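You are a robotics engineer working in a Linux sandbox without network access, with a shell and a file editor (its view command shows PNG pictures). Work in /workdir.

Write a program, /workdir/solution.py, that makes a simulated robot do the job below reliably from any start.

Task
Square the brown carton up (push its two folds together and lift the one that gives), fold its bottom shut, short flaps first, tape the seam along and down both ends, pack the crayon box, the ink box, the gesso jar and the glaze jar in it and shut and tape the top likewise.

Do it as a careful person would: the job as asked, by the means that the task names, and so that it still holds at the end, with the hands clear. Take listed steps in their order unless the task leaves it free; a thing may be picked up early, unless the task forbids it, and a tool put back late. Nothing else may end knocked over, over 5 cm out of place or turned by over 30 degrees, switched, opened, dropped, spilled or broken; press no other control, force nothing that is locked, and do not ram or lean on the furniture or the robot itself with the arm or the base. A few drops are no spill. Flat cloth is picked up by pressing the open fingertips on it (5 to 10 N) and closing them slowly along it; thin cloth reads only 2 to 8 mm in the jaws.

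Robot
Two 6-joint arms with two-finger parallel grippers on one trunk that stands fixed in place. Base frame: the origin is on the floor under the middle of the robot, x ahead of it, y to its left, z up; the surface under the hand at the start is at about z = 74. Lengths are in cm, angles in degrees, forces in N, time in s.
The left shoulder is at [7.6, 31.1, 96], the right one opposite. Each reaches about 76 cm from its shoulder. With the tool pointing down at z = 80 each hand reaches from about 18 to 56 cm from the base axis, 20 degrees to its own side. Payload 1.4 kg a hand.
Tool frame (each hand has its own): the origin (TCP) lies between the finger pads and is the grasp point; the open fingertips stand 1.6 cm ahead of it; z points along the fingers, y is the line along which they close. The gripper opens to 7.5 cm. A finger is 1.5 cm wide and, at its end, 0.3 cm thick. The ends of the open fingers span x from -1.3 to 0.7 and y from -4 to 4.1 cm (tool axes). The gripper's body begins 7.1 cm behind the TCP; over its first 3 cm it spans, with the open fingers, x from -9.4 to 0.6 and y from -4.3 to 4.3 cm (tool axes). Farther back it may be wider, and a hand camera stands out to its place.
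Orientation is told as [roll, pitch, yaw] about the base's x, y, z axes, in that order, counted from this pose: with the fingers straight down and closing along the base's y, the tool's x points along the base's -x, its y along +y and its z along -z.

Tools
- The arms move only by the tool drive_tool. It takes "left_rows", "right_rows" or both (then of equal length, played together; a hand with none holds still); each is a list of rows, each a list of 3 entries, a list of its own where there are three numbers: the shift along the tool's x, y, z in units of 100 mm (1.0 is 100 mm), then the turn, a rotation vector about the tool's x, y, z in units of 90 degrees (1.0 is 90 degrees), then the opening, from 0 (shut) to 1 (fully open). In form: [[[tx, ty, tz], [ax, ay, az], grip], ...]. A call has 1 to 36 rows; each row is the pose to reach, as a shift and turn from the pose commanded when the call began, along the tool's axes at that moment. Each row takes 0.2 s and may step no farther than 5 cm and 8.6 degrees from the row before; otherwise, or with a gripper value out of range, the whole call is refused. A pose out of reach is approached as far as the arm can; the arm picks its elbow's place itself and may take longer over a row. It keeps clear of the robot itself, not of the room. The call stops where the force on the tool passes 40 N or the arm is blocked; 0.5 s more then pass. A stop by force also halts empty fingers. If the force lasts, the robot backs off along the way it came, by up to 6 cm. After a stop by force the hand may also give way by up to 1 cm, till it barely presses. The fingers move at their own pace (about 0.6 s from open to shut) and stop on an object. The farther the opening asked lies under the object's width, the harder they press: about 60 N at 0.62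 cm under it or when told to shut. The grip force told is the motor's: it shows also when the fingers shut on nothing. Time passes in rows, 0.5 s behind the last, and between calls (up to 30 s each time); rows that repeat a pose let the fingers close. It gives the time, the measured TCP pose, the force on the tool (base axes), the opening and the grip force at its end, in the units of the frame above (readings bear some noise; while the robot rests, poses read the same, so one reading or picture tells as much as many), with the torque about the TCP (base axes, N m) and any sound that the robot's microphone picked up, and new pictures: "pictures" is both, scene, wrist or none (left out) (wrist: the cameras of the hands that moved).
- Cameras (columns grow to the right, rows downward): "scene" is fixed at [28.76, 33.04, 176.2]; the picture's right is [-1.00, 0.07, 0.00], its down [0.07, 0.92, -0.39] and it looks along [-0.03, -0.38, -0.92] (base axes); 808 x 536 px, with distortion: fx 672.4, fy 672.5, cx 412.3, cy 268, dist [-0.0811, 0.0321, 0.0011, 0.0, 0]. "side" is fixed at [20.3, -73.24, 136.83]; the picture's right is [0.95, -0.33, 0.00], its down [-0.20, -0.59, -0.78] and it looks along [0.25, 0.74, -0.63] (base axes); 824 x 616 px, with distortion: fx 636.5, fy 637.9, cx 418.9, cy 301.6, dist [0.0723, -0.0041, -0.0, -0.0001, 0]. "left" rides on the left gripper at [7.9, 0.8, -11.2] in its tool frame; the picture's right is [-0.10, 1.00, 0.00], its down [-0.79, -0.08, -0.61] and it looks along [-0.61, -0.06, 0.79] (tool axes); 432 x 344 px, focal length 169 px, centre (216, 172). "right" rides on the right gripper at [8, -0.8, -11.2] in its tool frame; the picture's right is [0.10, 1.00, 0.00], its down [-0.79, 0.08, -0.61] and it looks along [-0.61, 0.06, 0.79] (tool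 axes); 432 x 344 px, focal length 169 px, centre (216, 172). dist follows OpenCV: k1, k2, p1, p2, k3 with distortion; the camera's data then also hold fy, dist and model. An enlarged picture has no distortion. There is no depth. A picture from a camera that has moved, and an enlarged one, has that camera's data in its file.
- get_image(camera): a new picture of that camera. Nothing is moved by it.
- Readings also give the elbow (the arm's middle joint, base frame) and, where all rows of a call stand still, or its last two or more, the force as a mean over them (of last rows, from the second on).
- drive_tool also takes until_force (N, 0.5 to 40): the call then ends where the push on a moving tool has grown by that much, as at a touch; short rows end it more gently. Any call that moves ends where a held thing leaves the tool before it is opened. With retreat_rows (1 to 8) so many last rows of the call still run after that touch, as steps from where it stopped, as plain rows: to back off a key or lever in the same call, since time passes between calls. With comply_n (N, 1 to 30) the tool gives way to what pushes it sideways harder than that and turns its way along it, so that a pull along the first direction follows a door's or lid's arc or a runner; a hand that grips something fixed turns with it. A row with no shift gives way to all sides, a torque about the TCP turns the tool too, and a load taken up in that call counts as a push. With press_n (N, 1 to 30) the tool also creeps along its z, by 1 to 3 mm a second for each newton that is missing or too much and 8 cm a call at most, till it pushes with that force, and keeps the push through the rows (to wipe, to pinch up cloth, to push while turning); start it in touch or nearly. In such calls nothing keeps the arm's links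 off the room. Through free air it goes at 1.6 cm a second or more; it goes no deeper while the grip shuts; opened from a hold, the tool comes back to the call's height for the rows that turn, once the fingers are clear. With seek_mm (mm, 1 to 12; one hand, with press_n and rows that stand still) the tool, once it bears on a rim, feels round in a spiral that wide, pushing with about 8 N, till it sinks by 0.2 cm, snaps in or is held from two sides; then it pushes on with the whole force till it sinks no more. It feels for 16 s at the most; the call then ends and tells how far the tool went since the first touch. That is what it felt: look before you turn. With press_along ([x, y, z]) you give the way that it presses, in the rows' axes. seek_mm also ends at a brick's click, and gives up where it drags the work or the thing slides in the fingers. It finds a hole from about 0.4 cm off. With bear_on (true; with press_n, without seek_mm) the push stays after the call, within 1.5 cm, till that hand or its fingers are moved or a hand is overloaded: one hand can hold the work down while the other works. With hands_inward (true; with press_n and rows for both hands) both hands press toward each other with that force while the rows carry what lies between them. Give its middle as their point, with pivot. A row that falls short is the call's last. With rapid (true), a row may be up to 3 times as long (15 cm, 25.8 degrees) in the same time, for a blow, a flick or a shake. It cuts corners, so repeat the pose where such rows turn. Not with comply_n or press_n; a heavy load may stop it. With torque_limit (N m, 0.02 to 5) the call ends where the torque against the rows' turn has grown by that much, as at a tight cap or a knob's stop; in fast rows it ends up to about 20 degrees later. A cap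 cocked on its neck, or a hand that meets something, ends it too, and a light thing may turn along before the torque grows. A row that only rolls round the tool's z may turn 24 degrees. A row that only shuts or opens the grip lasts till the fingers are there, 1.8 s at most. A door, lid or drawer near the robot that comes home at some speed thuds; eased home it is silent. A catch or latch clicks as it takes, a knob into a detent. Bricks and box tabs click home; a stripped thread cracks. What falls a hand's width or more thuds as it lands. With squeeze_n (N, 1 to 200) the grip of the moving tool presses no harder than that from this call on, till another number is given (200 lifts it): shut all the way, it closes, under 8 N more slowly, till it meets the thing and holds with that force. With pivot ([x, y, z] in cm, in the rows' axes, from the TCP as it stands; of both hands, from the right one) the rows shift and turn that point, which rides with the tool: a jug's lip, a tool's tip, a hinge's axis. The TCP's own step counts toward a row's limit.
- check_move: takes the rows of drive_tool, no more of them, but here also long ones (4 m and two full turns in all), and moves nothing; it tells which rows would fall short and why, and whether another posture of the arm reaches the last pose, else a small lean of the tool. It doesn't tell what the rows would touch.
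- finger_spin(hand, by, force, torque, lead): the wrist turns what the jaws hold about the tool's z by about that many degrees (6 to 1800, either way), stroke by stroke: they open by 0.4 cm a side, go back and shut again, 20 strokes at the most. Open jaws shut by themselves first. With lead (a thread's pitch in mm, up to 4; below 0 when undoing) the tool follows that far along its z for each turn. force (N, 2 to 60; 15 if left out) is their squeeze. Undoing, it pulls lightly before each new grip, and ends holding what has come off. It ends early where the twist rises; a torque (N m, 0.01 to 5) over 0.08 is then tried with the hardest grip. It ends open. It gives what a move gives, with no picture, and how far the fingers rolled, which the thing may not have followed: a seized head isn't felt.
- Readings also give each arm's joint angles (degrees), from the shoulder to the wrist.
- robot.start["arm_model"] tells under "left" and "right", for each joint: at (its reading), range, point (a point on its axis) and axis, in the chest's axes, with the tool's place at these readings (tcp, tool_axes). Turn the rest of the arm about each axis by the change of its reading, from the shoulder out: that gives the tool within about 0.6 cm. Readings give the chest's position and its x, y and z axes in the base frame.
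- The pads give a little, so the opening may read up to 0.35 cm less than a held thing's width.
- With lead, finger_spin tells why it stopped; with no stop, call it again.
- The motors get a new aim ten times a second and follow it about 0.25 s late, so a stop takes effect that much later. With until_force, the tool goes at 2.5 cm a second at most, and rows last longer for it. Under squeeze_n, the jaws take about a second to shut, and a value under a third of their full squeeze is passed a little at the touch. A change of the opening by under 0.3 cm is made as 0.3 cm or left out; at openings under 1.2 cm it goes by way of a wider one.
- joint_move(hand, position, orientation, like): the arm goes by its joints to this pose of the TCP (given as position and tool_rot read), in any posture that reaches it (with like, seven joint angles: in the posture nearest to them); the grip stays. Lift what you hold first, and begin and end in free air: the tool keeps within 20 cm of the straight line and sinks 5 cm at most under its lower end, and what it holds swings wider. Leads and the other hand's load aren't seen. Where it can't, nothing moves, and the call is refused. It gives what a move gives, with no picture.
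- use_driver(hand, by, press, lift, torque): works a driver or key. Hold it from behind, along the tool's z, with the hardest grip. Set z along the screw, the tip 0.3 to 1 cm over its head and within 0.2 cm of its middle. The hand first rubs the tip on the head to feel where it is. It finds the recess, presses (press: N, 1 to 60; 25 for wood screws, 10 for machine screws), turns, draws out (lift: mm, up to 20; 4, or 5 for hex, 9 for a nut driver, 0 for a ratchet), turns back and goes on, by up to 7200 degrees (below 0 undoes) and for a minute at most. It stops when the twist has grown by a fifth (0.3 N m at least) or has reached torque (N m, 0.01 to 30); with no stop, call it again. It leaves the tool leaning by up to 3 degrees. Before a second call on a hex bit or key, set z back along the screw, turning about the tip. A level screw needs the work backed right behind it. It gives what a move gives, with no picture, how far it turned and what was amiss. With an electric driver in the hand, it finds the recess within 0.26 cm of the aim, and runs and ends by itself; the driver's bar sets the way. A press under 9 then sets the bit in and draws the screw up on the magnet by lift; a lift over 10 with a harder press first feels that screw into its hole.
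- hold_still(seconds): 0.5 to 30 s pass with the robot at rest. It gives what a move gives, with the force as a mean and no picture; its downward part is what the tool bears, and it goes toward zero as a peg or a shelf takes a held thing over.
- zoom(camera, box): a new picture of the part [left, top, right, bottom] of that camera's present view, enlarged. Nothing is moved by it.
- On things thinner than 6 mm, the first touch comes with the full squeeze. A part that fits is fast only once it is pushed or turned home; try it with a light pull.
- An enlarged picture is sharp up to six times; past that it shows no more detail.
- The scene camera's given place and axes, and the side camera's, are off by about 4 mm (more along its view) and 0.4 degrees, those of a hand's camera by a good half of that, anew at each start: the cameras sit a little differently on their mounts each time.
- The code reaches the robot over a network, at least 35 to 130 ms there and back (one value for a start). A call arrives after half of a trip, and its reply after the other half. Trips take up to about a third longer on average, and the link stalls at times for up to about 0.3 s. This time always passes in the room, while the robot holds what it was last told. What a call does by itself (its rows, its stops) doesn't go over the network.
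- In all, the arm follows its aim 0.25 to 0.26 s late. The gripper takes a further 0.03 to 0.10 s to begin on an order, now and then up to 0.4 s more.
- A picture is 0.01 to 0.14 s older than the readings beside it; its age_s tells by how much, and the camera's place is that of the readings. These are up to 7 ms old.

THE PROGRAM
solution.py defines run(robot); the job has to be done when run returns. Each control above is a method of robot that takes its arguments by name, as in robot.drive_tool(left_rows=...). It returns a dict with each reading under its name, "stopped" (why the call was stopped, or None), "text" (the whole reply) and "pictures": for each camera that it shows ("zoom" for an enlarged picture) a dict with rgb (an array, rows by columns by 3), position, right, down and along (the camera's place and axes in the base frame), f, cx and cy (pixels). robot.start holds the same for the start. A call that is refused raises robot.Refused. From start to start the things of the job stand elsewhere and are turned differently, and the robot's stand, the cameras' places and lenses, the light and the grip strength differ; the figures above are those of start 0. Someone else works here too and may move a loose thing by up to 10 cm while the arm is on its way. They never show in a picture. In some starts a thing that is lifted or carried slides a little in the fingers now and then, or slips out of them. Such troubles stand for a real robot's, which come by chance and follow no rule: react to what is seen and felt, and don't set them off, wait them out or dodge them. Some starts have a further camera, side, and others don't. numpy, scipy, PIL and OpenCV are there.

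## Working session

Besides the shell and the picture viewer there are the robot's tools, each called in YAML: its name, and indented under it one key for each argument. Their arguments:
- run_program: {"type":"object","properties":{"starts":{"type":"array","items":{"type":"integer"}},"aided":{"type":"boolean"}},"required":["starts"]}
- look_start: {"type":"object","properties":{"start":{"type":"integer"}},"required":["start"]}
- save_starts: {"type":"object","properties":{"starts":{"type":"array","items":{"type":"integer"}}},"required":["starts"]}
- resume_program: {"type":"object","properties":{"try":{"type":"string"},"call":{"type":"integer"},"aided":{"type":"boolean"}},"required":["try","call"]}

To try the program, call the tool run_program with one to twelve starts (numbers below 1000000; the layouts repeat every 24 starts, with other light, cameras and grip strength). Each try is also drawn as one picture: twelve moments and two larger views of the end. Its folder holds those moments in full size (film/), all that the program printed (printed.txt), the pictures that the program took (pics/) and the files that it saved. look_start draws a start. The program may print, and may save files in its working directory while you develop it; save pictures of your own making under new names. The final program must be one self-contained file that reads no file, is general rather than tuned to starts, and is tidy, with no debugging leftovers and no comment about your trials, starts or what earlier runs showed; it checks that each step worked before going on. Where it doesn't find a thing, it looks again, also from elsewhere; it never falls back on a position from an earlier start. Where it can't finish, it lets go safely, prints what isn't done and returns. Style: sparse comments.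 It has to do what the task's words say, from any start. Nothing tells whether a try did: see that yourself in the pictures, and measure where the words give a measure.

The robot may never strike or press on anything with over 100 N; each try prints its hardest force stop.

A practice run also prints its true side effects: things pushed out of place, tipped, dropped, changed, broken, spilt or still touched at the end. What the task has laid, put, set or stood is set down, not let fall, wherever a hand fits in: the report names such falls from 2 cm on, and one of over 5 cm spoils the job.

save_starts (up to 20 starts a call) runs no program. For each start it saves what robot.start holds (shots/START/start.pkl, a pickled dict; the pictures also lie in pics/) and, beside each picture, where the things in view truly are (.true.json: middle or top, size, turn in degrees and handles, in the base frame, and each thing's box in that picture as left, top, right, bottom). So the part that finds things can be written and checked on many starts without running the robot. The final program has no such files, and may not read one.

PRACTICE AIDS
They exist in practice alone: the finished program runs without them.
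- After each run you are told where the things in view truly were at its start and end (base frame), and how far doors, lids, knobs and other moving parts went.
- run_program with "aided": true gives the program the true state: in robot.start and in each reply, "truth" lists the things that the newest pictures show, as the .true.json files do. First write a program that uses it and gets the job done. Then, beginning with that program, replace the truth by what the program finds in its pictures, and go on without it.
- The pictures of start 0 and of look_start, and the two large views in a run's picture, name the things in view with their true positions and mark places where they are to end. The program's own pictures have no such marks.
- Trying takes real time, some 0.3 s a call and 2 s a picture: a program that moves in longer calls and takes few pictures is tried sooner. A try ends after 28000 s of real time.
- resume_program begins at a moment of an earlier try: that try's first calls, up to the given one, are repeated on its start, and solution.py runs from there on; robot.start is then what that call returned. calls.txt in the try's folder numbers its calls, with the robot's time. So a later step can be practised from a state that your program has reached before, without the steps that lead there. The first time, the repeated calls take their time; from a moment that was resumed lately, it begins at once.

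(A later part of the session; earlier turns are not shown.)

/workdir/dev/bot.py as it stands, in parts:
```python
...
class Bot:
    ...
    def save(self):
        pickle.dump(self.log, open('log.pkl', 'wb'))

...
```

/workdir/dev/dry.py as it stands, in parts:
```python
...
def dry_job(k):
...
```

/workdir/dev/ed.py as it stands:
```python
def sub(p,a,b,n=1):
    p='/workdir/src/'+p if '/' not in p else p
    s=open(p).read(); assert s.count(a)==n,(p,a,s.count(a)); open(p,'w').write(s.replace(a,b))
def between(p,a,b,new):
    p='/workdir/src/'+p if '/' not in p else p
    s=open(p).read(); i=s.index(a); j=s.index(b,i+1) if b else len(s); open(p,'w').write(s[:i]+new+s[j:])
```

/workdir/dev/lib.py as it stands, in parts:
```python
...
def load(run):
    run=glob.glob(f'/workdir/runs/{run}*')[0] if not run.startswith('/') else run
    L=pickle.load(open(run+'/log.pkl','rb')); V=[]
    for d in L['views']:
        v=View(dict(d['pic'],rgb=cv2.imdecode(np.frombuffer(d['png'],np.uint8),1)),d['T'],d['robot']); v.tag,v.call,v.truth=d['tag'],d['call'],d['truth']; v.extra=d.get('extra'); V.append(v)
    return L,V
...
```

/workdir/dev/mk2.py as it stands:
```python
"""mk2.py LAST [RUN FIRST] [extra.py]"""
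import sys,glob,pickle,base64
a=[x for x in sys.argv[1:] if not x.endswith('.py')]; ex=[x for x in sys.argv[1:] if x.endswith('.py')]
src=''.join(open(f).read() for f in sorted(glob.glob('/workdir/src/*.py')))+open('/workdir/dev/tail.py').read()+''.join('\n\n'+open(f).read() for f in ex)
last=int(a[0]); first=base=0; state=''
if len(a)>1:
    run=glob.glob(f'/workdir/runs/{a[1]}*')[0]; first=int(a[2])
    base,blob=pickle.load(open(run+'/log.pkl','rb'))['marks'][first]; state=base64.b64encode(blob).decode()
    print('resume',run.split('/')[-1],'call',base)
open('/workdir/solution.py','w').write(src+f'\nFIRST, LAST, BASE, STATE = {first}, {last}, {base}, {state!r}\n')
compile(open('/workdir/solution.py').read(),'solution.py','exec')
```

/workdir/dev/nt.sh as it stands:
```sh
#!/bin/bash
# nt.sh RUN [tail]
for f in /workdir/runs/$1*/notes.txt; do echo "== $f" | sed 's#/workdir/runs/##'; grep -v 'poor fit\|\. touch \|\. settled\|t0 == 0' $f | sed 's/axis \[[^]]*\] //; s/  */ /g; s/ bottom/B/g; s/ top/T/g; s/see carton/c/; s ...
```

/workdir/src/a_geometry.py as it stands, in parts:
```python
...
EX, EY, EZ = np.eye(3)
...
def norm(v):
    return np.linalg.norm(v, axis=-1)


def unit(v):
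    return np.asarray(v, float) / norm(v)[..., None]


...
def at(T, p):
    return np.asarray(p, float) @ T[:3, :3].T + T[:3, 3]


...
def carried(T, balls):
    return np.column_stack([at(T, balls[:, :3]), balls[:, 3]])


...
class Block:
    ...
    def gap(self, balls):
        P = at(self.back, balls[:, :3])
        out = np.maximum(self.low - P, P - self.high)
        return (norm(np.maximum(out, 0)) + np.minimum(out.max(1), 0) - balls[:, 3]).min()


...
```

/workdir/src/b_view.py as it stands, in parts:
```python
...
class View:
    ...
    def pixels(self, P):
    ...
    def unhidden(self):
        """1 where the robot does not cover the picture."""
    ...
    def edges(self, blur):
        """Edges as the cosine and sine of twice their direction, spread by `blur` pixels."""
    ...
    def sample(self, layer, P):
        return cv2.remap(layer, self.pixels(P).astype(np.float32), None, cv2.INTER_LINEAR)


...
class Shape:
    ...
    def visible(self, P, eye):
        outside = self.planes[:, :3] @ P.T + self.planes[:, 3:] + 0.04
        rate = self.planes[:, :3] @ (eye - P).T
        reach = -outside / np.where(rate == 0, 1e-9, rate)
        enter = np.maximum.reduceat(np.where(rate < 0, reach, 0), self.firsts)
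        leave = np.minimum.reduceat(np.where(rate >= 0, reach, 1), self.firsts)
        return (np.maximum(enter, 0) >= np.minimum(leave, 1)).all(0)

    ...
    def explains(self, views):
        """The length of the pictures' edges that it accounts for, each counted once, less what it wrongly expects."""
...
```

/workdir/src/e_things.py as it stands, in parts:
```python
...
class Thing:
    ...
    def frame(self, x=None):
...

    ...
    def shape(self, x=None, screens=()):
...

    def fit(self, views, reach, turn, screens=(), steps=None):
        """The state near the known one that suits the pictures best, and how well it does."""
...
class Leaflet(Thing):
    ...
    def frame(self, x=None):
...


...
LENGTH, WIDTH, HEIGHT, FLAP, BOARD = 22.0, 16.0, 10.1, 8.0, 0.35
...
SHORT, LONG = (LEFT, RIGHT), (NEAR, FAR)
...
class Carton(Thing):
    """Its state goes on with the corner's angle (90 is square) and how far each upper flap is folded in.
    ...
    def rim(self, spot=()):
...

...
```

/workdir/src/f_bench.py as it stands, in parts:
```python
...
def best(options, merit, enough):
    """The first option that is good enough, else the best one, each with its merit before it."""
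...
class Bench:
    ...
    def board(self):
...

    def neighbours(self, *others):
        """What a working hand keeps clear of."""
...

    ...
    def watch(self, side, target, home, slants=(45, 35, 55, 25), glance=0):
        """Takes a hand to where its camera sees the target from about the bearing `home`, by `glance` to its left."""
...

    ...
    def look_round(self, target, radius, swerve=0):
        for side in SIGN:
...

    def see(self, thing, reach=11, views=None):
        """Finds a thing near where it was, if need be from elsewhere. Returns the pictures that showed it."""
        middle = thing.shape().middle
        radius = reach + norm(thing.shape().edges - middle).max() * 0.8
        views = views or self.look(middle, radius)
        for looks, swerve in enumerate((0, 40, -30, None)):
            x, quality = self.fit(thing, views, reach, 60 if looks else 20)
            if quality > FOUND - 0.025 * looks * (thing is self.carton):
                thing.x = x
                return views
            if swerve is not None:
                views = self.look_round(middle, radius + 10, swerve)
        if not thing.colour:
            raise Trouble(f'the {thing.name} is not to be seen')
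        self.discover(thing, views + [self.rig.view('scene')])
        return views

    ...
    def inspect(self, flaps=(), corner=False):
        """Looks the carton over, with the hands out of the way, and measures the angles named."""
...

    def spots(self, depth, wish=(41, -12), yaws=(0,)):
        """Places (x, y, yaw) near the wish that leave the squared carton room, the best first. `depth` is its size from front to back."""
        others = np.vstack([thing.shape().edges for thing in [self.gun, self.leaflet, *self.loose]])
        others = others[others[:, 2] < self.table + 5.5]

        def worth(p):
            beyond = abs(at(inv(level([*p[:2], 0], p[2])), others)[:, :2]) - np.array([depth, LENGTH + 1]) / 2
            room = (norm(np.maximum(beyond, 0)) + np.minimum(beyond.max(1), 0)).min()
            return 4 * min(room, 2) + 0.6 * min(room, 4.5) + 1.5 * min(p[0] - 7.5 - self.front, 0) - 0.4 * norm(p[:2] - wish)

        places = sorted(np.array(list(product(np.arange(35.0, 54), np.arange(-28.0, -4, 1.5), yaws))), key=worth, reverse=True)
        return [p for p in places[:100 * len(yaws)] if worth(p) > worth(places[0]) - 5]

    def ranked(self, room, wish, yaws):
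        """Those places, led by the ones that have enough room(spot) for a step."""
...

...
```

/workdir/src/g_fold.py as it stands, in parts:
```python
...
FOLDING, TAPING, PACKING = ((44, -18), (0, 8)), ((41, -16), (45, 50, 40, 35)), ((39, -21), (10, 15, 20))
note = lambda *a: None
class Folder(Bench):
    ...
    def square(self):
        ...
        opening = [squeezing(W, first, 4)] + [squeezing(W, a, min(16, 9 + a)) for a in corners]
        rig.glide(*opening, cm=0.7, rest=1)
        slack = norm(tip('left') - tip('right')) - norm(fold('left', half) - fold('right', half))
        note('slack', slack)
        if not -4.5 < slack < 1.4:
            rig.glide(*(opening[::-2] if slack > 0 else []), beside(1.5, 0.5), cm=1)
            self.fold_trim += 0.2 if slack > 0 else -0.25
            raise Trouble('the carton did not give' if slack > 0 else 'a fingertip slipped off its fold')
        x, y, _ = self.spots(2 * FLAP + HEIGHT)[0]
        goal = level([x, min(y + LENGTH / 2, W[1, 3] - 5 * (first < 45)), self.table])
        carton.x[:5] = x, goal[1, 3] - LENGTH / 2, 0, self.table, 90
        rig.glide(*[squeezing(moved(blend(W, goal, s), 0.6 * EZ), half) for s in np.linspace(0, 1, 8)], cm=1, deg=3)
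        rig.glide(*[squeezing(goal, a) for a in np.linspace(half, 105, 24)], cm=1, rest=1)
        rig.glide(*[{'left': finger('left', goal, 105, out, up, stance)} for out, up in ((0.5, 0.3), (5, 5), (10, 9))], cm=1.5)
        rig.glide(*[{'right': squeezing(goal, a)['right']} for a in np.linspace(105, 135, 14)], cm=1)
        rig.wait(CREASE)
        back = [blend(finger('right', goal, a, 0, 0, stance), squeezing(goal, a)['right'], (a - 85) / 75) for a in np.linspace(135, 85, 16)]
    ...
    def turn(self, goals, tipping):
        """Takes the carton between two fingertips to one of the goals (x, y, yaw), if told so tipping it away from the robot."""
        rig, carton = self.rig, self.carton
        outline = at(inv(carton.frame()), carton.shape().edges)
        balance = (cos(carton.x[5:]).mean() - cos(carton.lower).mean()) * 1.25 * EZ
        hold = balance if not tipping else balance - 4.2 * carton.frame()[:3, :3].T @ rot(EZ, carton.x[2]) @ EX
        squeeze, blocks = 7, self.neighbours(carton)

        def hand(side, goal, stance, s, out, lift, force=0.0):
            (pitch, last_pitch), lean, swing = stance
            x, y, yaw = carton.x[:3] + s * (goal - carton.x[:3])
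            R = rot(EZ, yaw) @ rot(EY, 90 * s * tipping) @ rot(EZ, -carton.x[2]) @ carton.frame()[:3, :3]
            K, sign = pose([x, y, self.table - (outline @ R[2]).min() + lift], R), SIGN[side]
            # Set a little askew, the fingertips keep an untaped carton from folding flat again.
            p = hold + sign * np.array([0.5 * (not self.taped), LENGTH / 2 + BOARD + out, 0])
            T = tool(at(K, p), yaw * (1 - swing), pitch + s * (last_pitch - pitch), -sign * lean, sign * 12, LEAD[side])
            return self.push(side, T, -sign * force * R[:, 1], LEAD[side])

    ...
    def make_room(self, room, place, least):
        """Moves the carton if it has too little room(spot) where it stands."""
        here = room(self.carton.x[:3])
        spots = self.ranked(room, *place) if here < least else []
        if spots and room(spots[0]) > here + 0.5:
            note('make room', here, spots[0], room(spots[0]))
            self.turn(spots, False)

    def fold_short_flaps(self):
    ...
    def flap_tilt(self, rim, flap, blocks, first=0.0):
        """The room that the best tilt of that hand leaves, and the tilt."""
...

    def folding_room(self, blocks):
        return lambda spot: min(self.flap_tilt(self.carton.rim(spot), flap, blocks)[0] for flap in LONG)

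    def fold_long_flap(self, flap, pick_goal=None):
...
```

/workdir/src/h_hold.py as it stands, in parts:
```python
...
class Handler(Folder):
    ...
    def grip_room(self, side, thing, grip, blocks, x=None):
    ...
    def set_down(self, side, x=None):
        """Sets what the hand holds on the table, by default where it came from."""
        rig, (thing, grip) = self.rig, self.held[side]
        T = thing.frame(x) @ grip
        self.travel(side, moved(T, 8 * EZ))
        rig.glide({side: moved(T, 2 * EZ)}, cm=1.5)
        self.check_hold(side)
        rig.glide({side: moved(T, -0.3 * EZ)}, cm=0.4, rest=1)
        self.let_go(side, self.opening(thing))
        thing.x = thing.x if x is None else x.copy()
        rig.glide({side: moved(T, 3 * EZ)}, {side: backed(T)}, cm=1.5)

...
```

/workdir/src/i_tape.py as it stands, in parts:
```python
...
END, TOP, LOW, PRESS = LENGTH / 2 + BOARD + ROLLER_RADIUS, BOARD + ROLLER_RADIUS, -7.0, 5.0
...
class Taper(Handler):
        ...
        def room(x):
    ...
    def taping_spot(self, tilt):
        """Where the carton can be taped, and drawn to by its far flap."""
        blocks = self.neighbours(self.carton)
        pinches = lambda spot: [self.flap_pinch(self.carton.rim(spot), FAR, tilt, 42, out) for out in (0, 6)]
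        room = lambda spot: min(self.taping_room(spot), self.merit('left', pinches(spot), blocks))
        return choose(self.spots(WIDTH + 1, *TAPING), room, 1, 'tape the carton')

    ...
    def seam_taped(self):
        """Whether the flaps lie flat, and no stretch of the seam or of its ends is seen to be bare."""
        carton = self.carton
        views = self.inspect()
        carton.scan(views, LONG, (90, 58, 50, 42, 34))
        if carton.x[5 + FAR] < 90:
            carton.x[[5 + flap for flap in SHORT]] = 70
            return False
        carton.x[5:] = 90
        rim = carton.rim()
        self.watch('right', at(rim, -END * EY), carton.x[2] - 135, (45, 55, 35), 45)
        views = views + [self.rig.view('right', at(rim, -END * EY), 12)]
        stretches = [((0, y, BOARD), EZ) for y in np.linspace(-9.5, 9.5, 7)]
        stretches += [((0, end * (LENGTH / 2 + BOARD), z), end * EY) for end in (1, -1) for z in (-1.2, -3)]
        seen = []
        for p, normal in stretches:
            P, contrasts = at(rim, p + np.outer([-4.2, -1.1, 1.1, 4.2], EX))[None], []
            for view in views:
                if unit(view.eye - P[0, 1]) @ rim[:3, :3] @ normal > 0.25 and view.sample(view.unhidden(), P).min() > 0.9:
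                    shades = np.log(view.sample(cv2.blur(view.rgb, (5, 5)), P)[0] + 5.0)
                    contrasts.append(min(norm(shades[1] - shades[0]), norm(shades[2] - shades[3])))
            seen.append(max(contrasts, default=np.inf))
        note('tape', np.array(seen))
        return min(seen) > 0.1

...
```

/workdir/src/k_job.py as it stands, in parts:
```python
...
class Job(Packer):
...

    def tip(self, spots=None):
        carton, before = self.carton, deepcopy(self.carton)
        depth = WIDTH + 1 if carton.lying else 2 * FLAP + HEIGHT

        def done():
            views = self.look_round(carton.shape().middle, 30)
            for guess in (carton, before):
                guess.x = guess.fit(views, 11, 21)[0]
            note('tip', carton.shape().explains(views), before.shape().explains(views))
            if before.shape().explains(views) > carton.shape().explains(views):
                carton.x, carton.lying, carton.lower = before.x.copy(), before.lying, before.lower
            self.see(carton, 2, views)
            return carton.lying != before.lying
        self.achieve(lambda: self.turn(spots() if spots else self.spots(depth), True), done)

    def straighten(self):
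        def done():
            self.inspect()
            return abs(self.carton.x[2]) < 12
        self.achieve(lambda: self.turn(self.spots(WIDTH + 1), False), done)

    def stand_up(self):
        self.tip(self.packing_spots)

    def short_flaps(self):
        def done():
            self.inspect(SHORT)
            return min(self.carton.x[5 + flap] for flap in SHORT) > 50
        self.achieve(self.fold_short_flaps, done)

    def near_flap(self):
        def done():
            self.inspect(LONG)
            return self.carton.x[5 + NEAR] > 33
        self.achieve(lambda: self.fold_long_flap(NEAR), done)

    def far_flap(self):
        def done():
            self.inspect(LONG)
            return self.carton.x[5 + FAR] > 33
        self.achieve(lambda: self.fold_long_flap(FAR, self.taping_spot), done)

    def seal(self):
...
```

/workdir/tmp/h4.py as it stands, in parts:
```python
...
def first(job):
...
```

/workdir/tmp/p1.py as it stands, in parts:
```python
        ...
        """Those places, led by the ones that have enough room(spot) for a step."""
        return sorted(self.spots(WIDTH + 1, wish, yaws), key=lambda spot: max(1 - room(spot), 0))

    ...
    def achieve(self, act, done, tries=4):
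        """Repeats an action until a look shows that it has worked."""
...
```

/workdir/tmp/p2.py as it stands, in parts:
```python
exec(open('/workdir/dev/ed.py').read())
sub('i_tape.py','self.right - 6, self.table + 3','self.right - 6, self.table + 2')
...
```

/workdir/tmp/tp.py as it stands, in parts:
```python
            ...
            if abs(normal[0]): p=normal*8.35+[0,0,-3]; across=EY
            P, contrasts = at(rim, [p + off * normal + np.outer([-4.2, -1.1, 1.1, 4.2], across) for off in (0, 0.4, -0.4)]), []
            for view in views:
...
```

```bash
cd /workdir; sed -i "s#p='/workdir/src/'+p if '/' not in p else p#p='/workdir/src/'+p+'.py'*(not p.endswith('.py')) if '/' not in p else p#" dev/ed.py; python3 - <<'E'
exec(open('/workdir/dev/ed.py').read())
sub('g_fold', '''        squeeze, blocks = 7, self.neighbours(carton)
''', '''        squeeze, blocks = 7 if tipping or self.taped else 5, self.neighbours(carton)
        # Set a little askew, the fingertips push an untaped carton toward square and keep it from folding flat again.
        askew = 0 if self.taped else 0.35 if carton.lying else 0.03 * (90 - carton.x[4])
''')
sub('g_fold', '''            # Set a little askew, the fingertips keep an untaped carton from folding flat again.
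            p = hold + sign * np.array([0.5 * (not self.taped), LENGTH / 2 + BOARD + out, 0])
''', '''            p = hold + sign * np.array([askew, LENGTH / 2 + BOARD + out, 0])
''')
sub('g_fold', '''        """Moves the carton if it has too little room(spot) where it stands."""
        here = room(self.carton.x[:3])
        spots = self.ranked(room, *place) if here < least else []
        if spots and room(spots[0]) > here + 0.5:
            note('make room', here, spots[0], room(spots[0]))
            self.turn(spots, False)
''', '''        """Moves the carton until it stands square and has enough room(spot)."""
        for _ in range(3):
            here = room(self.carton.x[:3]) if abs(self.carton.x[4] - 90) < 9 else -np.inf
            spots = self.ranked(room, *place) if here < least else []
            if not spots or room(spots[0]) < here + 0.5:
                return
            note('make room', here, spots[0], room(spots[0]))
            self.turn(spots, False)
            self.inspect()
''')
sub('g_fold', '''        return lambda spot: min(self.flap_tilt(self.carton.rim(spot), flap, blocks)[0] for flap in LONG)
''', '''        return lambda spot: min(self.flap_tilt(self.carton.rim(spot), flap, blocks, min(self.carton.x[5 + flap], 0))[0] for flap in LONG)
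''')
sub('h_hold', '''        """Sets what the hand holds on the table, by default where it came from."""
        rig, (thing, grip) = self.rig, self.held[side]
        T = thing.frame(x) @ grip
''', '''        """Sets what the hand holds on the table, by default where it came from, if need be turned a little."""
        rig, (thing, grip) = self.rig, self.held[side]
        places = [(thing.x if x is None else x) + [0, 0, turn, 0] for turn in (0, 4, -4, 8, -8, 14, -14)]
        x = best(places, lambda x: self.grip_room(side, thing, grip, [], x), 0.3)[1]
        T = thing.frame(x) @ grip
''')
sub('h_hold', '''        thing.x = thing.x if x is None else x.copy()
''', '''        thing.x = x
''')
sub('i_tape', '''            P, contrasts = at(rim, p + np.outer([-4.2, -1.1, 1.1, 4.2], EX))[None], []
            for view in views:
                if unit(view.eye - P[0, 1]) @ rim[:3, :3] @ normal > 0.25 and view.sample(view.unhidden(), P).min() > 0.9:
                    shades = np.log(view.sample(cv2.blur(view.rgb, (5, 5)), P)[0] + 5.0)
                    contrasts.append(min(norm(shades[1] - shades[0]), norm(shades[2] - shades[3])))
''', '''            P, contrasts = at(rim, [p + off * normal + np.outer([-4.2, -1.1, 1.1, 4.2], EX) for off in (0, 0.4, -0.4, 0.8, -0.8)]), []
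            for view in views:
                if unit(view.eye - P[0, 1]) @ rim[:3, :3] @ normal > 0.25 and view.sample(view.unhidden(), P).min() > 0.9:
                    # Tape is redder than the card on both sides of it.
                    redness = np.log(view.sample(cv2.blur(view.rgb, (5, 5)), P) + 5.0) @ [1, 0, -1]
                    contrasts.append(np.minimum(redness[:, 1] - redness[:, 0], redness[:, 2] - redness[:, 3]).max())
''')
E
sed -i 's/(0, 0.4, -0.4)/(0, 0.4, -0.4, 0.8, -0.8)/' tmp/tp.py; python3 tmp/tp.py | grep "start52\|start44\|start37"; W=170 dev/nt.sh 056_start44 400 | awk '/== 6 /,/Traceback/' | head -30
```

```text
057_start52 207 [0.76 0.74 0.72 0.95 0.85 0.5  0.43  inf 0.01]
057_start52 503 [ 0.74  0.72  0.75  0.76  0.75 -0.01 -0.02   inf  0.  ]
057_start52 559 [0.77 0.71 0.75 0.73 0.7  0.35 0.34  inf 0.  ]
057_start52 616 [0.73 0.75 0.74 0.72 0.73 0.52 0.32  inf 0.01]
056_start37 231 [0.76 0.76 0.78 0.8  0.73 0.66 0.53  inf 0.  ]
056_start37 533 [ 0.66  0.76  0.76  0.69  0.68  0.67  0.33   inf -0.01]
056_start37 562 [ 0.77  0.74  0.79  0.69  0.63  0.67  0.33   inf -0.01]
056_start44 217 [ 0.77  0.72  0.69 -0.01  0.01  0.69  0.63   inf -0.01]
056_start44 269 [ 0.72  0.75  0.73 -0.01  0.    0.4   0.34   inf -0.01]
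056_start44 331 [ 0.76  0.72  0.72  0.    0.    0.74  0.55   inf -0.02]
#140 t370 == 6 tape theB
#144 t384 see tape gun [ 51.25 -43.7 -4.2 73.55] q 0.58 2 handle [ 38.49 -45.37] true [ 38.2 -45 76.9] -4.00 0
#155 t405 see tape gun [ 44.06 -40.46 41.4 73.55] q 0.66 2 handle [ 36.32 -50.74] true [ 36.2 -50.7 76.9] 41.00 0
#168 t430 c [ 41 -15.9 36.7 73.55 87 42 70 42 74 ] q 0.31 2 true [ 41.2 -15.65 87.1 ] corner 89.80 yaw -51.00 {frontB: 41, leftB: 86, backB: 44, rightB: 86}
#172 t436  gauge [ 0.15 -0.65 0 -8.1 -0.45 0.6 -0.4 ] [0.59 0.09 0.93] 3
#175 t444  hold [-0.26 5.03 0.29]
#177 t448  set [-12.89 -6.85] 
#179 t452  rolled [-12.85 -0.85] rip, rip
#181 t458  set [-9.97 1.52] rip
#182 t461  rolled [-3.16 1.53] rip, rip
#185 t469  hold [6.63 8.37 0.22]
#187 t481  rolled [9.88 1.67] rip, rip, rip, riprip, rip, rip
#189 t484 PRINT Trying again: a move was cut short: out of reach.
#215 t527 c [ 41 -15.95 39.85 73.55 90.4 42 70 42 74 ] q 0.31 3 true [ 41.2 -15.65 87.1 ] corner 89.90 yaw -51.00 {frontB: 90, leftB: 90, backB: 90, rightB: 90}
#217 t532  tape [0.75 0.72 0.7 0.72 0.65 0.66 0.66 0 0.03 0.63 0.54]
#221 t542 see tape gun [ 43.66 -39.71 46.6 73.55] q 0.68 2 handle [ 36.89 -50.65] true [ 36.8 -50.5 76.9] 46.00 0
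#231 t564 c [ 41.15 -15.95 36.85 73.55 89.2 90 90 90 90 ] q 0.31 2 true [ 41.2 -15.65 87.1 ] corner 89.90 yaw -51.00 {frontB: 90, leftB: 90, backB: 90, rightB: 90}
#234 t564  gauge [ 0.3 0.1 -0.05 0.15 1.2 1.95 0 ] [0.68 0.3 0.82] 3
#237 t573  hold [-0.34 5.02 0.3 ]
#239 t578  set [-13.05 -7 ] 
#241 t581  rolled [-13.04 -0.73] rip, rip
#243 t587  set [-9.85 1.4 ] rip
#244 t590  rolled [-3.02 1.45] rip, rip
#247 t598  hold [6.6 8.42 0.24]
#249 t611  rolled [9.51 1.88] rip, rip, rip, riprip, rip, rip
#251 t613 PRINT Trying again: a move was cut short: out of reach.
#267 t644 c [ 40.9 -15.9 36.55 73.55 89.8 90 90 90 90 ] q 0.30 3 true [ 41.2 -15.65 87.1 ] corner 89.80 yaw -51.00 {frontB: 90, leftB: 90, backB: 90, rightB: 90}
#269 t649  tape [0.69 0.72 0.72 0.7 0.68 0.68 0.68 0.01 0.04 0.36 0.29]
#273 t659 see tape gun [ 43.66 -39.16 50.2 73.55] q 0.65 2 handle [ 37.59 -50.5 ] true [ 37.6 -50.5 76.9] 50.00 0
#283 t681 c [ 41.15 -16 36.7 73.55 89.6 90 90 90 90 ] q 0.33 2 true [ 41.2 -15.65 87.1 ] corner 89.80 yaw -51.00 {frontB: 90, leftB: 90, backB: 90, rightB: 90}
```

```bash
cd /workdir; cat > tmp/tq.py <<'E'
exec(open('/workdir/dev/lib.py').read())
L,V=load('057_start52'); W=Image.new('RGB',(1500,750))
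for i,c in enumerate((503,616)):
    e=[s for s in L['marks']['seen'] if s[1]=='carton' and s[0]<=c][-1]; K=Carton(); K.x=e[2].copy(); K.lying=False; K.lower=e[4]; K.x[5:]=90
    v=[v for v in V if v.call==c][0]; rim=K.rim(); m=v.pixels(at(rim,[0,-11,-3])); k=750/280
    im=Image.fromarray(v.rgb).crop((int(m[0])-140,int(m[1])-140,int(m[0])+140,int(m[1])+140)).resize((750,750),Image.BICUBIC); d=ImageDraw.Draw(im)
    for z in (-1.2,-3):
        for u in v.pixels(at(rim,np.array([0,-11.35,z])+np.outer([-4.2,-1.1,1.1,4.2],EX))):
            q=(u-m.astype(int)+140.5)*k; d.ellipse([*(q-3),*(q+3)],fill=(255,0,255))
    S=K.shape()
    for u in v.pixels(S.edges[S.visible(S.edges,v.eye)]):
        q=(u-m.astype(int)+140.5)*k; d.ellipse([*(q-1.5),*(q+1.5)],fill=(0,0,255))
    W.paste(im,(750*i,0)); print(unit(v.eye-at(rim,[0,-11,-3]))@rim[:3,:3],v.size)
W.save('/workdir/tmp/ov.png')
E
python3 tmp/tq.py
```

```text
[-0.58 -0.32  0.75] [432 344]
[-0.6  -0.3   0.74] [432 344]
```

View /workdir/tmp/ov.png

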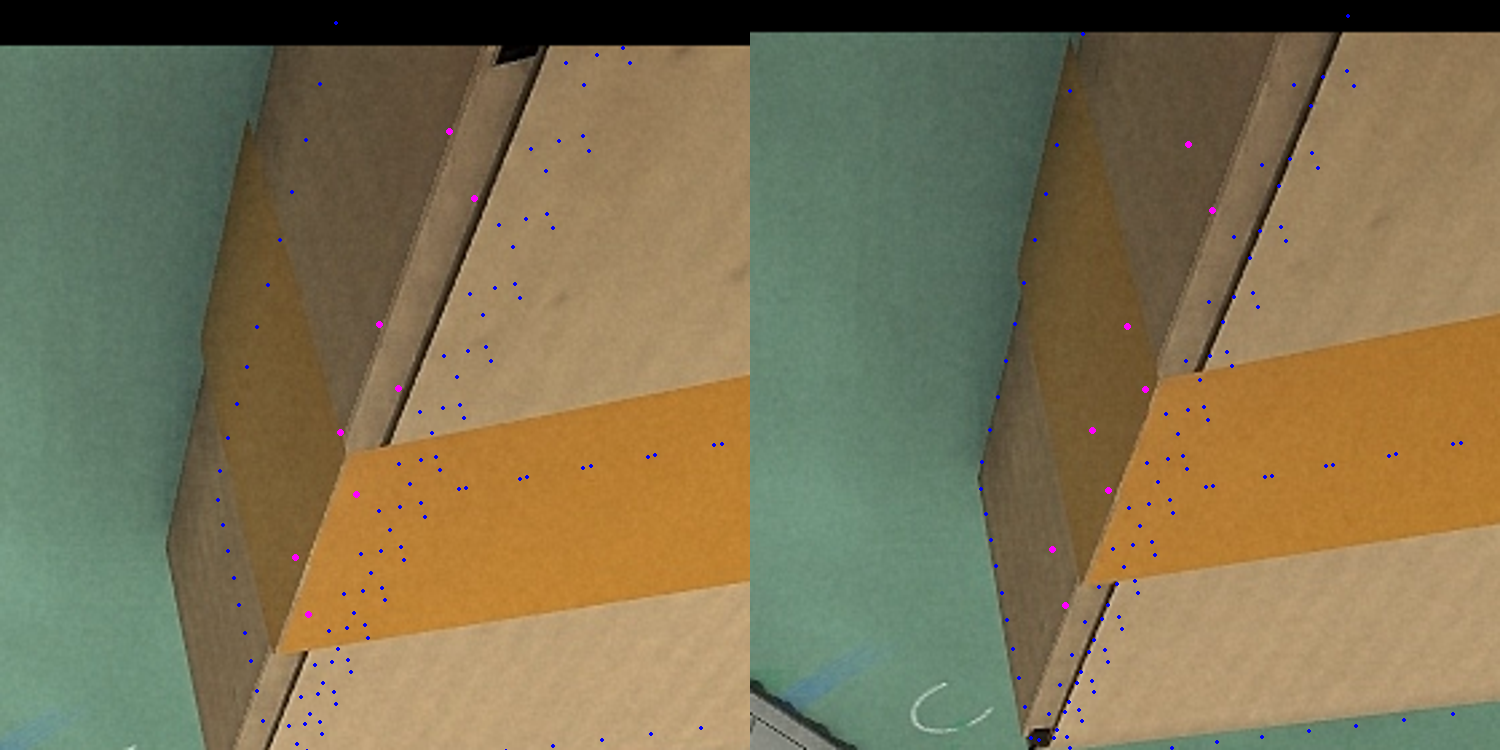

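```bash
cd /workdir; python3 - <<'E'
exec(open('/workdir/dev/ed.py').read())
between('i_tape','        rim = carton.rim()\n        self.watch(\'right\', at(rim, -END','    def leave_carton','''        right_end = at(carton.rim(), -END * EY)
        self.watch('right', right_end, carton.x[2] - 135, (45, 55, 35), 45)
        views = views + [self.rig.view('right', right_end, 15)]
        stretches = [((0, y, BOARD), EZ) for y in np.linspace(-9.5, 9.5, 7)]
        stretches += [((0, end * (LENGTH / 2 + BOARD), z), end * EY) for end in (1, -1) for z in (-1.2, -3)]
        seen = np.full(len(stretches), np.nan)
        for view in views:
            rim, redness = carton.rim(carton.fit([view], 1.4, 0)[0]), np.log(cv2.blur(view.rgb, (5, 5)) + 5.0) @ [1, 0, -1]
            for i, (p, normal) in enumerate(stretches):
                P = at(rim, [p + off * normal + np.outer([-4.2, -1.1, 1.1, 4.2], EX) for off in (0, 0.4, -0.4)])
                if unit(view.eye - P[0, 1]) @ rim[:3, :3] @ normal > 0.25 and view.sample(view.unhidden(), P).min() > 0.9:
                    # Tape is redder than the card on both sides of it.
                    card, tape, more_tape, more_card = view.sample(redness, P).T
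                    seen[i] = np.fmax(seen[i], np.minimum(tape - card, more_tape - more_card).max())
        note('tape', seen)
        return not (seen < 0.12).any()

''')
E
cat > tmp/tp.py <<'E'
exec(open('/workdir/dev/lib.py').read())
START=pickle.load(open('/workdir/shots/0/start.pkl','rb'))
class F: start=START
for run in sorted(glob.glob('/workdir/runs/057*'))+sorted(glob.glob('/workdir/runs/056*')):
    L,V=load(run); calls=[int(l.split()[0][1:]) for l in open(run+'/notes.txt') if '. tape [' in l]
    for c in calls:
        e=[s for s in L['marks']['seen'] if s[1]=='carton' and s[0]<=c][-1]; j=Job(F); K=j.carton; K.x=e[2].copy(); K.lying=False; K.lower=e[4]
        j.inspect=lambda:[v for v in V if v.call in e[5]]; j.watch=lambda *a:0; j.rig.view=lambda *a:[v for v in V if v.call==c][0]
        note=lambda *a:print(run[-11:],c,a[1])
        t=time.time(); j.seam_taped()
print(time.time()-t)
E
python3 tmp/tp.py | awk '{print}' | sed 's/  */ /g' | cut -c1-100
```

```text
057_start49 208 [0.76 0.75 0.75 0.72 0.68 0.7 0.73 0.73 0.77 0.53 0.45]
057_start49 508 [0.79 0.74 0.74 0.71 0.67 0.69 0.74 0.86 0.82 0.66 0.63]
057_start50 212 [0.75 0.72 0.73 0.72 0.72 0.7 0.7 0.63 0.61 nan nan]
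057_start50 501 [0.76 0.74 0.74 0.73 0.68 0.69 0.74 0.78 0.76 0.44 0.4 ]
057_start51 207 [0.77 0.75 0.74 0.75 0.67 0.69 0.73 0.74 0.76 0.62 0.51]
057_start51 503 [0.81 0.74 0.73 0.69 0.69 0.7 0.76 0.79 0.75 0.61 0.6 ]
057_start52 207 [0.76 0.75 0.75 0.74 0.73 0.73 0.71 0.9 0.84 0.53 0.46]
057_start52 503 [0.74 0.81 0.73 0.72 0.7 0.7 0.75 0.75 0.8 0.36 0.32]
057_start52 559 [0.74 0.79 0.76 0.71 0.71 0.68 0.75 0.7 0.75 0.34 0.34]
057_start52 616 [0.74 0.79 0.75 0.74 0.69 0.69 0.74 0.72 0.68 0.37 0.33]
057_start53 212 [0.77 0.74 0.75 0.75 0.73 0.74 0.76 0.73 0.74 0.7 0.57]
057_start53 493 [0.78 0.82 0.76 0.74 0.73 0.73 0.76 0.72 0.63 0.57 0.54]
057_start54 206 [0.76 0.74 0.75 0.75 0.75 0.78 0.79 0.75 0.77 0.59 0.52]
057_start54 498 [0.78 0.83 0.75 0.74 0.73 0.77 0.78 0.84 0.79 0.62 0.59]
057_start55 230 [0.78 0.77 0.76 0.74 0.73 0.74 0.77 0.7 0.7 0.63 0.51]
057_start55 532 [0.8 0.77 0.74 0.74 0.72 0.73 0.77 0.74 0.6 0.63 0.62]
057_start57 207 [0.76 0.65 0.68 0.67 0.66 0.66 0.66 0.73 0.67 0.51 0.46]
057_start57 514 [0.74 0.75 0.73 0.72 0.68 0.7 0.74 0.82 0.83 0.36 0.33]
057_start58 225 [0.77 0.72 0.71 0.7 0.68 0.68 0.68 0.48 0.47 0.56 0.48]
057_start59 210 [0.78 0.69 0.68 0.66 0.68 0.7 0.69 0.7 0.66 0.51 0.45]
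057_start59 499 [0.8 0.76 0.76 0.74 0.71 0.7 0.75 0.7 0.72 0.66 0.65]
056_start36 214 [0.72 0.74 0.72 0.71 0.67 0.68 0.73 0.76 0.73 0.43 0.38]
056_start36 503 [0.74 0.79 0.73 0.68 0.65 0.65 0.71 0.63 0.57 0.61 0.54]
056_start37 231 [0.76 0.73 0.74 0.75 0.74 0.75 0.79 0.76 0.71 0.65 0.49]
056_start37 533 [0.68 0.07 0.73 0.77 0.75 0.75 0.74 0.68 0.61 0.32 0.32]
056_start37 562 [0.78 0.03 0.75 0.75 0.72 0.75 0.79 0.69 0.61 0.34 0.33]
056_start38 213 [0.66 0.69 0.69 0.72 0.73 0.73 0.74 0.69 0.69 nan nan]
056_start38 522 [0.77 0.72 0.74 0.74 0.72 0.7 0.75 0.79 0.75 0.42 0.4 ]
056_start39 208 [0.65 0.69 0.71 0.71 0.71 0.73 0.77 0.8 0.77 0.46 0.39]
056_start40 208 [0.74 0.72 0.72 0.68 0.65 0.62 0.68 0.72 0.71 0.53 0.46]
056_start41 209 [0.78 0.75 0.78 0.76 0.75 0.75 0.79 0.69 0.76 0.58 0.49]
056_start43 211 [0.79 0.72 0.73 0.76 0.72 0.71 0.76 0.64 0.65 0.52 0.49]
056_start44 217 [0.77 0.65 0.61 0.72 0.76 0.75 0.69 0. 0. 0.72 0.62]
056_start44 269 [ 0.72 0.74 0.74 0.73 0.71 0.7 0.74 -0. -0.01 0.46 0.38]
056_start44 331 [0.76 0.65 0.62 0.72 0.76 0.75 0.71 0.01 0. 0.73 0.56]
056_start46 208 [0.75 0.68 0.71 0.72 0.7 0.74 0.73 0.61 0.6 0.57 0.49]
056_start46 545 [0.79 0.81 0.75 0.72 0.69 0.68 0.75 0.75 0.71 0.6 0.57]
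056_start47 227 [0.78 0.71 0.69 0.69 0.68 0.69 0.69 0.57 0.54 0.53 0.47]
056_start47 533 [0.72 0.78 0.75 0.73 0.7 0.72 0.75 0.72 0.69 0.38 0.36]
056_start66 211 [0.76 0.76 0.75 0.75 0.74 0.74 0.71 0.88 0.89 nan nan]
056_start66 551 [0.77 0.72 0.74 0.71 0.68 0.67 0.7 0.84 0.81 0.42 0.39]
2.2023186683654785
```

```bash
cd /workdir; python3 - <<'E'
exec(open('/workdir/dev/ed.py').read())
between('k_job','    def tip(self','    def stand_up','''    def straighten(self):
        def done():
            self.inspect()
            return abs(self.carton.x[2]) < 15
        self.achieve(lambda: self.turn(self.spots(self.carton.lying), False), done)

    def tip(self, spots=None):
        carton, before = self.carton, deepcopy(self.carton)

        def act():
            if abs(carton.x[2]) > 15:
                self.straighten()
            before.x = carton.x.copy()
            self.turn(spots() if spots else self.spots(not carton.lying), True)

        def done():
            views = self.look_round(carton.shape().middle, 30)
            for guess in (carton, before):
                guess.x = guess.fit(views, 11, 60)[0]
            note('tip', carton.shape().explains(views), before.shape().explains(views))
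            if before.shape().explains(views) > carton.shape().explains(views):
                carton.x, carton.lying, carton.lower = before.x.copy(), before.lying, before.lower
            self.see(carton, 2, views)
            return carton.lying != before.lying
        self.achieve(act, done)

''')
sub('f_bench','''    def spots(self, depth, wish=(41, -12), yaws=(0,)):
        """Places (x, y, yaw) near the wish that leave the squared carton room, the best first. `depth` is its size from front to back."""
''','''    def spots(self, lying, wish=(41, -12), yaws=(0,)):
        """Places (x, y, yaw) near the wish that leave the squared carton room to lie or to stand, the best first."""
        depth = 2 * FLAP + HEIGHT if lying else WIDTH + 1
''')
sub('f_bench','self.spots(WIDTH + 1, wish, yaws)','self.spots(False, wish, yaws)')
sub('g_fold','self.spots(2 * FLAP + HEIGHT)[0]','self.spots(True)[0]')
sub('i_tape','self.spots(WIDTH + 1, *TAPING)','self.spots(False, *TAPING)')
E
cat > tmp/yawed.py <<'E'
import sys; A=sys.argv[1:]; sys.argv=['x']
exec(open('/workdir/dev/dry.py').read().split("if __name__")[0])
rng=np.random.default_rng(int(A[0])); ok=n=0
for trial in range(int(A[1])):
    k=int(rng.integers(24)); j=dry_job(k); K=j.carton; mode=rng.integers(3)
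    K.x[4]=90; K.lying=mode!=1; j.taped=mode>0
    if mode>0: K.x[5:]=90
    p=j.spots(K.lying)[0]
    for _ in range(50):
        K.x[:3]=p+[rng.uniform(-5,4),rng.uniform(-5,5),rng.choice([-1,1])*rng.uniform(15,55)]
        S=K.shape()
        if min(S.gap(carried(t.frame(),t.balls)) for t in j.loose+[j.gun])>0 and j.board().gap(np.column_stack([S.edges,0*S.edges[:,0]]))>0: break
    else: continue
    x0=K.x[:3].copy(); j.stage=2; n+=1; t0=time.time()
    try:
        j.straighten(); res='ok'; ok+=1
    except Trouble as e: res=str(e)
    bad=[(key,round(v,1)) for (st,key),(v,info) in j.worst.items() if v<{'margin l':2,'margin r':2,'arms':1}.get(key,-0.3)]
    if res!='ok' or bad: print(k,mode,x0.round(),res,bad,'%.0fs'%(time.time()-t0))
print(ok,n)
E
export OMP_NUM_THREADS=1; python3 tmp/yawed.py 0 30 > tmp/y0.txt & python3 tmp/yawed.py 1 30 > tmp/y1.txt; wait; cat tmp/y0.txt tmp/y1.txt
```

```text
30 30
30 30
```

```bash
cd /workdir; python3 dev/mk2.py 5 057_start72 2
```

```text
resume 057_start72 call 74
```

resume_program:
  try: "057_start72"
  call: 74
  aided: true

```text
start 72: the program ran to its end; ended at 332 s after 66 calls; force stops 0; side effects: none; picture: runs/061_start72/film.png
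truly, at the start (base frame, cm): brown carton middle [36.8, -9.0, 74.2], turned -101.0 degrees; crayon box middle [38.8, 12.9, 75.2], turned -56.0 degrees; brown carton inside top [32.4, -8.2, 82.3], turned -101.0 degrees; ink box middle [49.2, 12.9, 75.8], turned -81.0 degrees; gesso jar middle [27.9, 9.6, 76.0], turned -103.0 degrees; glaze jar middle [28.5, 17.4, 76.0], turned -85.0 degrees; brown carton front bottom flap middle [27.8, -7.3, 74.2], turned to 0.0 degrees (shut 90.0, open 0.0); brown carton left bottom flap middle [28.7, -4.4, 74.8], turned to 0.0 degrees (shut 90.0, open 0.0); brown carton left wall middle [37.3, -6.0, 74.8], turned to 2.0 degrees (shut 90.0, open 0.0); brown carton back bottom flap middle [24.9, -23.0, 75.1], turned to 0.0 degrees (shut 90.0, open 0.0); brown carton back wall middle [33.8, -24.7, 75.1], turned to 178.0 degrees (shut 90.0, open 0.0); brown carton front top flap middle [45.8, -10.7, 74.2], turned to 0.0 degrees (shut 90.0, open 0.0); brown carton left top flap middle [45.9, -7.6, 74.8], turned to 0.0 degrees (shut 90.0, open 0.0); brown carton back top flap middle [42.8, -26.4, 75.1], turned to 0.0 degrees (shut 90.0, open 0.0); leaflet middle [64.1, -16.5, 87.3], turned -90.0 degrees; red tape gun middle [47.3, -46.8, 76.9], turned -4.0 degrees
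truly, at the end (base frame, cm): brown carton middle [31.0, -26.5, 87.1], turned -55.0 degrees; crayon box middle [38.8, 12.9, 75.2], turned -56.0 degrees; brown carton inside top [37.6, -21.8, 91.6], turned -55.0 degrees; ink box middle [49.2, 12.9, 75.8], turned -81.0 degrees; gesso jar middle [27.9, 9.6, 76.0], turned -103.0 degrees; glaze jar middle [28.5, 17.4, 76.0], turned -85.0 degrees; brown carton front bottom flap middle [33.1, -25.0, 95.3], turned to 40.9 degrees (shut 90.0, open 0.0); brown carton left bottom flap middle [33.6, -16.0, 92.1], turned to 86.4 degrees (shut 90.0, open 0.0); brown carton right bottom flap middle [41.8, -27.7, 92.1], turned to 86.6 degrees (shut 90.0, open 0.0); brown carton back bottom flap middle [42.1, -18.7, 95.2], turned to 42.9 degrees (shut 90.0, open 0.0); brown carton left wall middle [31.2, -12.7, 87.1], turned to 89.9 degrees (shut 90.0, open 0.0); brown carton right wall middle [44.1, -31.0, 87.1], turned to 89.9 degrees (shut 90.0, open 0.0); brown carton back wall middle [44.4, -17.1, 87.1], turned to 90.1 degrees (shut 90.0, open 0.0); brown carton front top flap middle [31.0, -26.5, 78.0], turned to 0.4 degrees (shut 90.0, open 0.0); brown carton left top flap middle [31.2, -12.7, 78.4], turned to -0.0 degrees (shut 90.0, open 0.0); brown carton right top flap middle [44.1, -31.0, 78.4], turned to -0.0 degrees (shut 90.0, open 0.0)
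truly, parts that move: brown carton front bottom flap turns from 90 (shut) to 0 (open) degrees: 0 at the start, -4.6 to 75 on the way, 40.9 at the end; brown carton left bottom flap turns from 90 (shut) to 0 (open) degrees: 0 at the start, 0 to 122.9 on the way, 86.4 at the end; brown carton left wall turns from 90 (shut) to 0 (open) degrees: 2 at the start, 2 to 98.6 on the way, 89.9 at the end; brown carton back bottom flap turns from 90 (shut) to 0 (open) degrees: 0 at the start, -1.5 to 76.6 on the way, 42.9 at the end; brown carton back wall turns from 90 (shut) to 0 (open) degrees: 178 at the start, 81.4 to 178 on the way, 90.1 at the end; brown carton front top flap turns from 90 (shut) to 0 (open) degrees: 0 at the start, 0 to 0.8 on the way, 0.4 at the end; brown carton left top flap turns from 90 (shut) to 0 (open) degrees: 0 at the start, 0 to 0 on the way, -0 at the end; brown carton back top flap turns from 90 (shut) to 0 (open) degrees: 0 at the start, 0 to 2.6 on the way, 0.4 at the end
ok 140 331 239
```

```bash
cd /workdir; W=150 dev/nt.sh 061 40; python3 dev/mk2.py 5 057_start80 2
```

```text
== 061_start72/notes.txt
#74 t158 == 2 turn itsB up
#79 t163 c [ 36.2 -15.6 -2.25 74.05 90.8 0 0 0 0 ] q 0.48 3 true [ 37.2 -15.2 82.35] corner 86.60 yaw -92.00 {}
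#79 t163  stances [ 41 -11.5 0 ] ((62, -5), 40, 0) ((70, 15), 48, 0)
#89 t188  tip 88.88 -116.17
#89 t188 c [ 41.15 -11.55 -1.2 74.05 87.6 0 0 0 0 ] q 0.34 3 true [ 41.65 -11.75 87.1 ] corner 97.20 yaw -93.00 {}
#89 t188 == 3 fold the shortB flaps
#94 t214 c [ 41.15 -11.5 -1.2 74.05 87.6 0 0 0 0 ] q 0.40 3 true [ 41.65 -11.75 87.1 ] corner 97.20 yaw -93.00 {}
#94 t214  stances (30, 25, -0.5) (22, 17, -0.5)
#102 t240 c [ 41.25 -11.6 -1.5 74.05 87.6 0 70 0 74 ] q 0.35 3 true [ 42 -11.6 87.1] corner 92.00 yaw -92.00 {rightB: 68, leftB: 73}
#102 t240 == 4 fold the nearB flap
#107 t251 c [ 41.25 -11.6 -1.5 74.05 87.6 0 70 0 74 ] q 0.36 3 true [ 42 -11.6 87.1] corner 92.00 yaw -92.00 {rightB: 68, leftB: 73}
#107 t251  None
#123 t289 c [ 41.65 -11.65 -1.5 74.05 87.6 -2 70 42 74 ] q 0.34 3 true [ 42.45 -11.65 87.1 ] corner 90.70 yaw -92.00 {rightB: 87, leftB: 85, frontB: 4
#123 t289 == 5 fold the farB flap
#127 t297 c [ 41.7 -11.65 -1.5 74.05 87.6 -2 70 42 74 ] q 0.34 3 true [ 42.45 -11.65 87.1 ] corner 90.70 yaw -92.00 {rightB: 87, leftB: 85, frontB: 41
#127 t297  [ 37 -22 35.]
#140 t332 c [ 36.85 -21.7 35.3 74.05 89.8 42 70 42 74 ] q 0.43 3 true [ 37.65 -21.85 87.1 ] corner 89.90 yaw -55.00 {backB: 42, rightB: 86, leftB: 86,
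resume 057_start80 call 76
```

resume_program:
  try: "057_start80"
  call: 76
  aided: true

```text
start 80: the program ran to its end; ended at 372 s after 81 calls; force stops 0; side effects: none; picture: runs/062_start80/film.png
truly, at the start (base frame, cm): brown carton middle [54.0, -18.5, 74.2], turned -90.0 degrees; crayon box middle [53.5, 2.5, 75.2], turned -87.0 degrees; brown carton inside top [49.5, -18.5, 82.3], turned -90.0 degrees; ink box middle [65.6, 0.9, 75.8], turned -54.0 degrees; gesso jar middle [45.6, -1.1, 76.0], turned -52.0 degrees; glaze jar middle [45.2, 9.5, 76.0], turned -74.0 degrees; brown carton front bottom flap middle [44.9, -18.5, 74.2], turned to 0.0 degrees (shut 90.0, open 0.0); brown carton left bottom flap middle [45.3, -15.5, 74.8], turned to 0.0 degrees (shut 90.0, open 0.0); brown carton back bottom flap middle [44.9, -34.5, 75.1], turned to 0.0 degrees (shut 90.0, open 0.0); brown carton right bottom flap middle [45.2, -37.5, 74.5], turned to -0.0 degrees (shut 90.0, open 0.0); brown carton left wall middle [54.0, -15.5, 74.8], turned to 2.0 degrees (shut 90.0, open 0.0); brown carton back wall middle [54.0, -34.5, 75.1], turned to 178.0 degrees (shut 90.0, open 0.0); brown carton right wall middle [54.0, -37.5, 74.5], turned to 2.0 degrees (shut 90.0, open 0.0); brown carton left top flap middle [62.7, -15.5, 74.8], turned to 0.0 degrees (shut 90.0, open 0.0); brown carton front top flap middle [63.1, -18.5, 74.2], turned to 0.0 degrees (shut 90.0, open 0.0); brown carton back top flap middle [63.1, -34.5, 75.1], turned to 0.0 degrees (shut 90.0, open 0.0)
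truly, at the end (base frame, cm): brown carton middle [41.5, -28.8, 87.1], turned -40.0 degrees; crayon box middle [53.5, 2.5, 75.2], turned -87.0 degrees; brown carton inside top [46.8, -22.5, 91.6], turned -40.0 degrees; ink box middle [65.6, 0.9, 75.8], turned -54.0 degrees; gesso jar middle [45.6, -1.1, 76.0], turned -52.0 degrees; glaze jar middle [45.2, 9.5, 76.0], turned -74.0 degrees; brown carton front bottom flap middle [43.1, -26.9, 95.5], turned to 36.5 degrees (shut 90.0, open 0.0); brown carton left bottom flap middle [41.4, -17.9, 92.1], turned to 86.1 degrees (shut 90.0, open 0.0); brown carton back bottom flap middle [50.4, -18.4, 95.2], turned to 42.2 degrees (shut 90.0, open 0.0); brown carton left wall middle [38.4, -15.3, 87.1], turned to 89.7 degrees (shut 90.0, open 0.0); brown carton back wall middle [52.2, -16.4, 87.1], turned to 90.3 degrees (shut 90.0, open 0.0); brown carton right bottom flap middle [52.3, -27.2, 92.1], turned to 86.7 degrees (shut 90.0, open 0.0); brown carton left top flap middle [38.4, -15.3, 78.4], turned to -0.0 degrees (shut 90.0, open 0.0); brown carton right wall middle [55.4, -29.8, 87.1], turned to 89.7 degrees (shut 90.0, open 0.0); brown carton front top flap middle [41.5, -28.8, 78.0], turned to -0.2 degrees (shut 90.0, open 0.0); brown carton back top flap middle [52.2, -16.4, 78.0], turned to 0.6 degrees (shut 90.0, open 0.0)
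truly, parts that move: brown carton front bottom flap turns from 90 (shut) to 0 (open) degrees: 0 at the start, -1.5 to 74.1 on the way, 36.5 at the end; brown carton left bottom flap turns from 90 (shut) to 0 (open) degrees: 0 at the start, 0 to 121.2 on the way, 86.1 at the end; brown carton back bottom flap turns from 90 (shut) to 0 (open) degrees: 0 at the start, -1.5 to 76.9 on the way, 42.2 at the end; brown carton right bottom flap turns from 90 (shut) to 0 (open) degrees: -0 at the start, -0 to 120.6 on the way, 86.7 at the end; brown carton left wall turns from 90 (shut) to 0 (open) degrees: 2 at the start, 2 to 135 on the way, 89.7 at the end; brown carton back wall turns from 90 (shut) to 0 (open) degrees: 178 at the start, 45 to 178 on the way, 90.3 at the end; brown carton right wall turns from 90 (shut) to 0 (open) degrees: 2 at the start, 2 to 135 on the way, 89.7 at the end; brown carton left top flap turns from 90 (shut) to 0 (open) degrees: 0 at the start, 0 to 0 on the way, -0 at the end
ok 157 371 281
```

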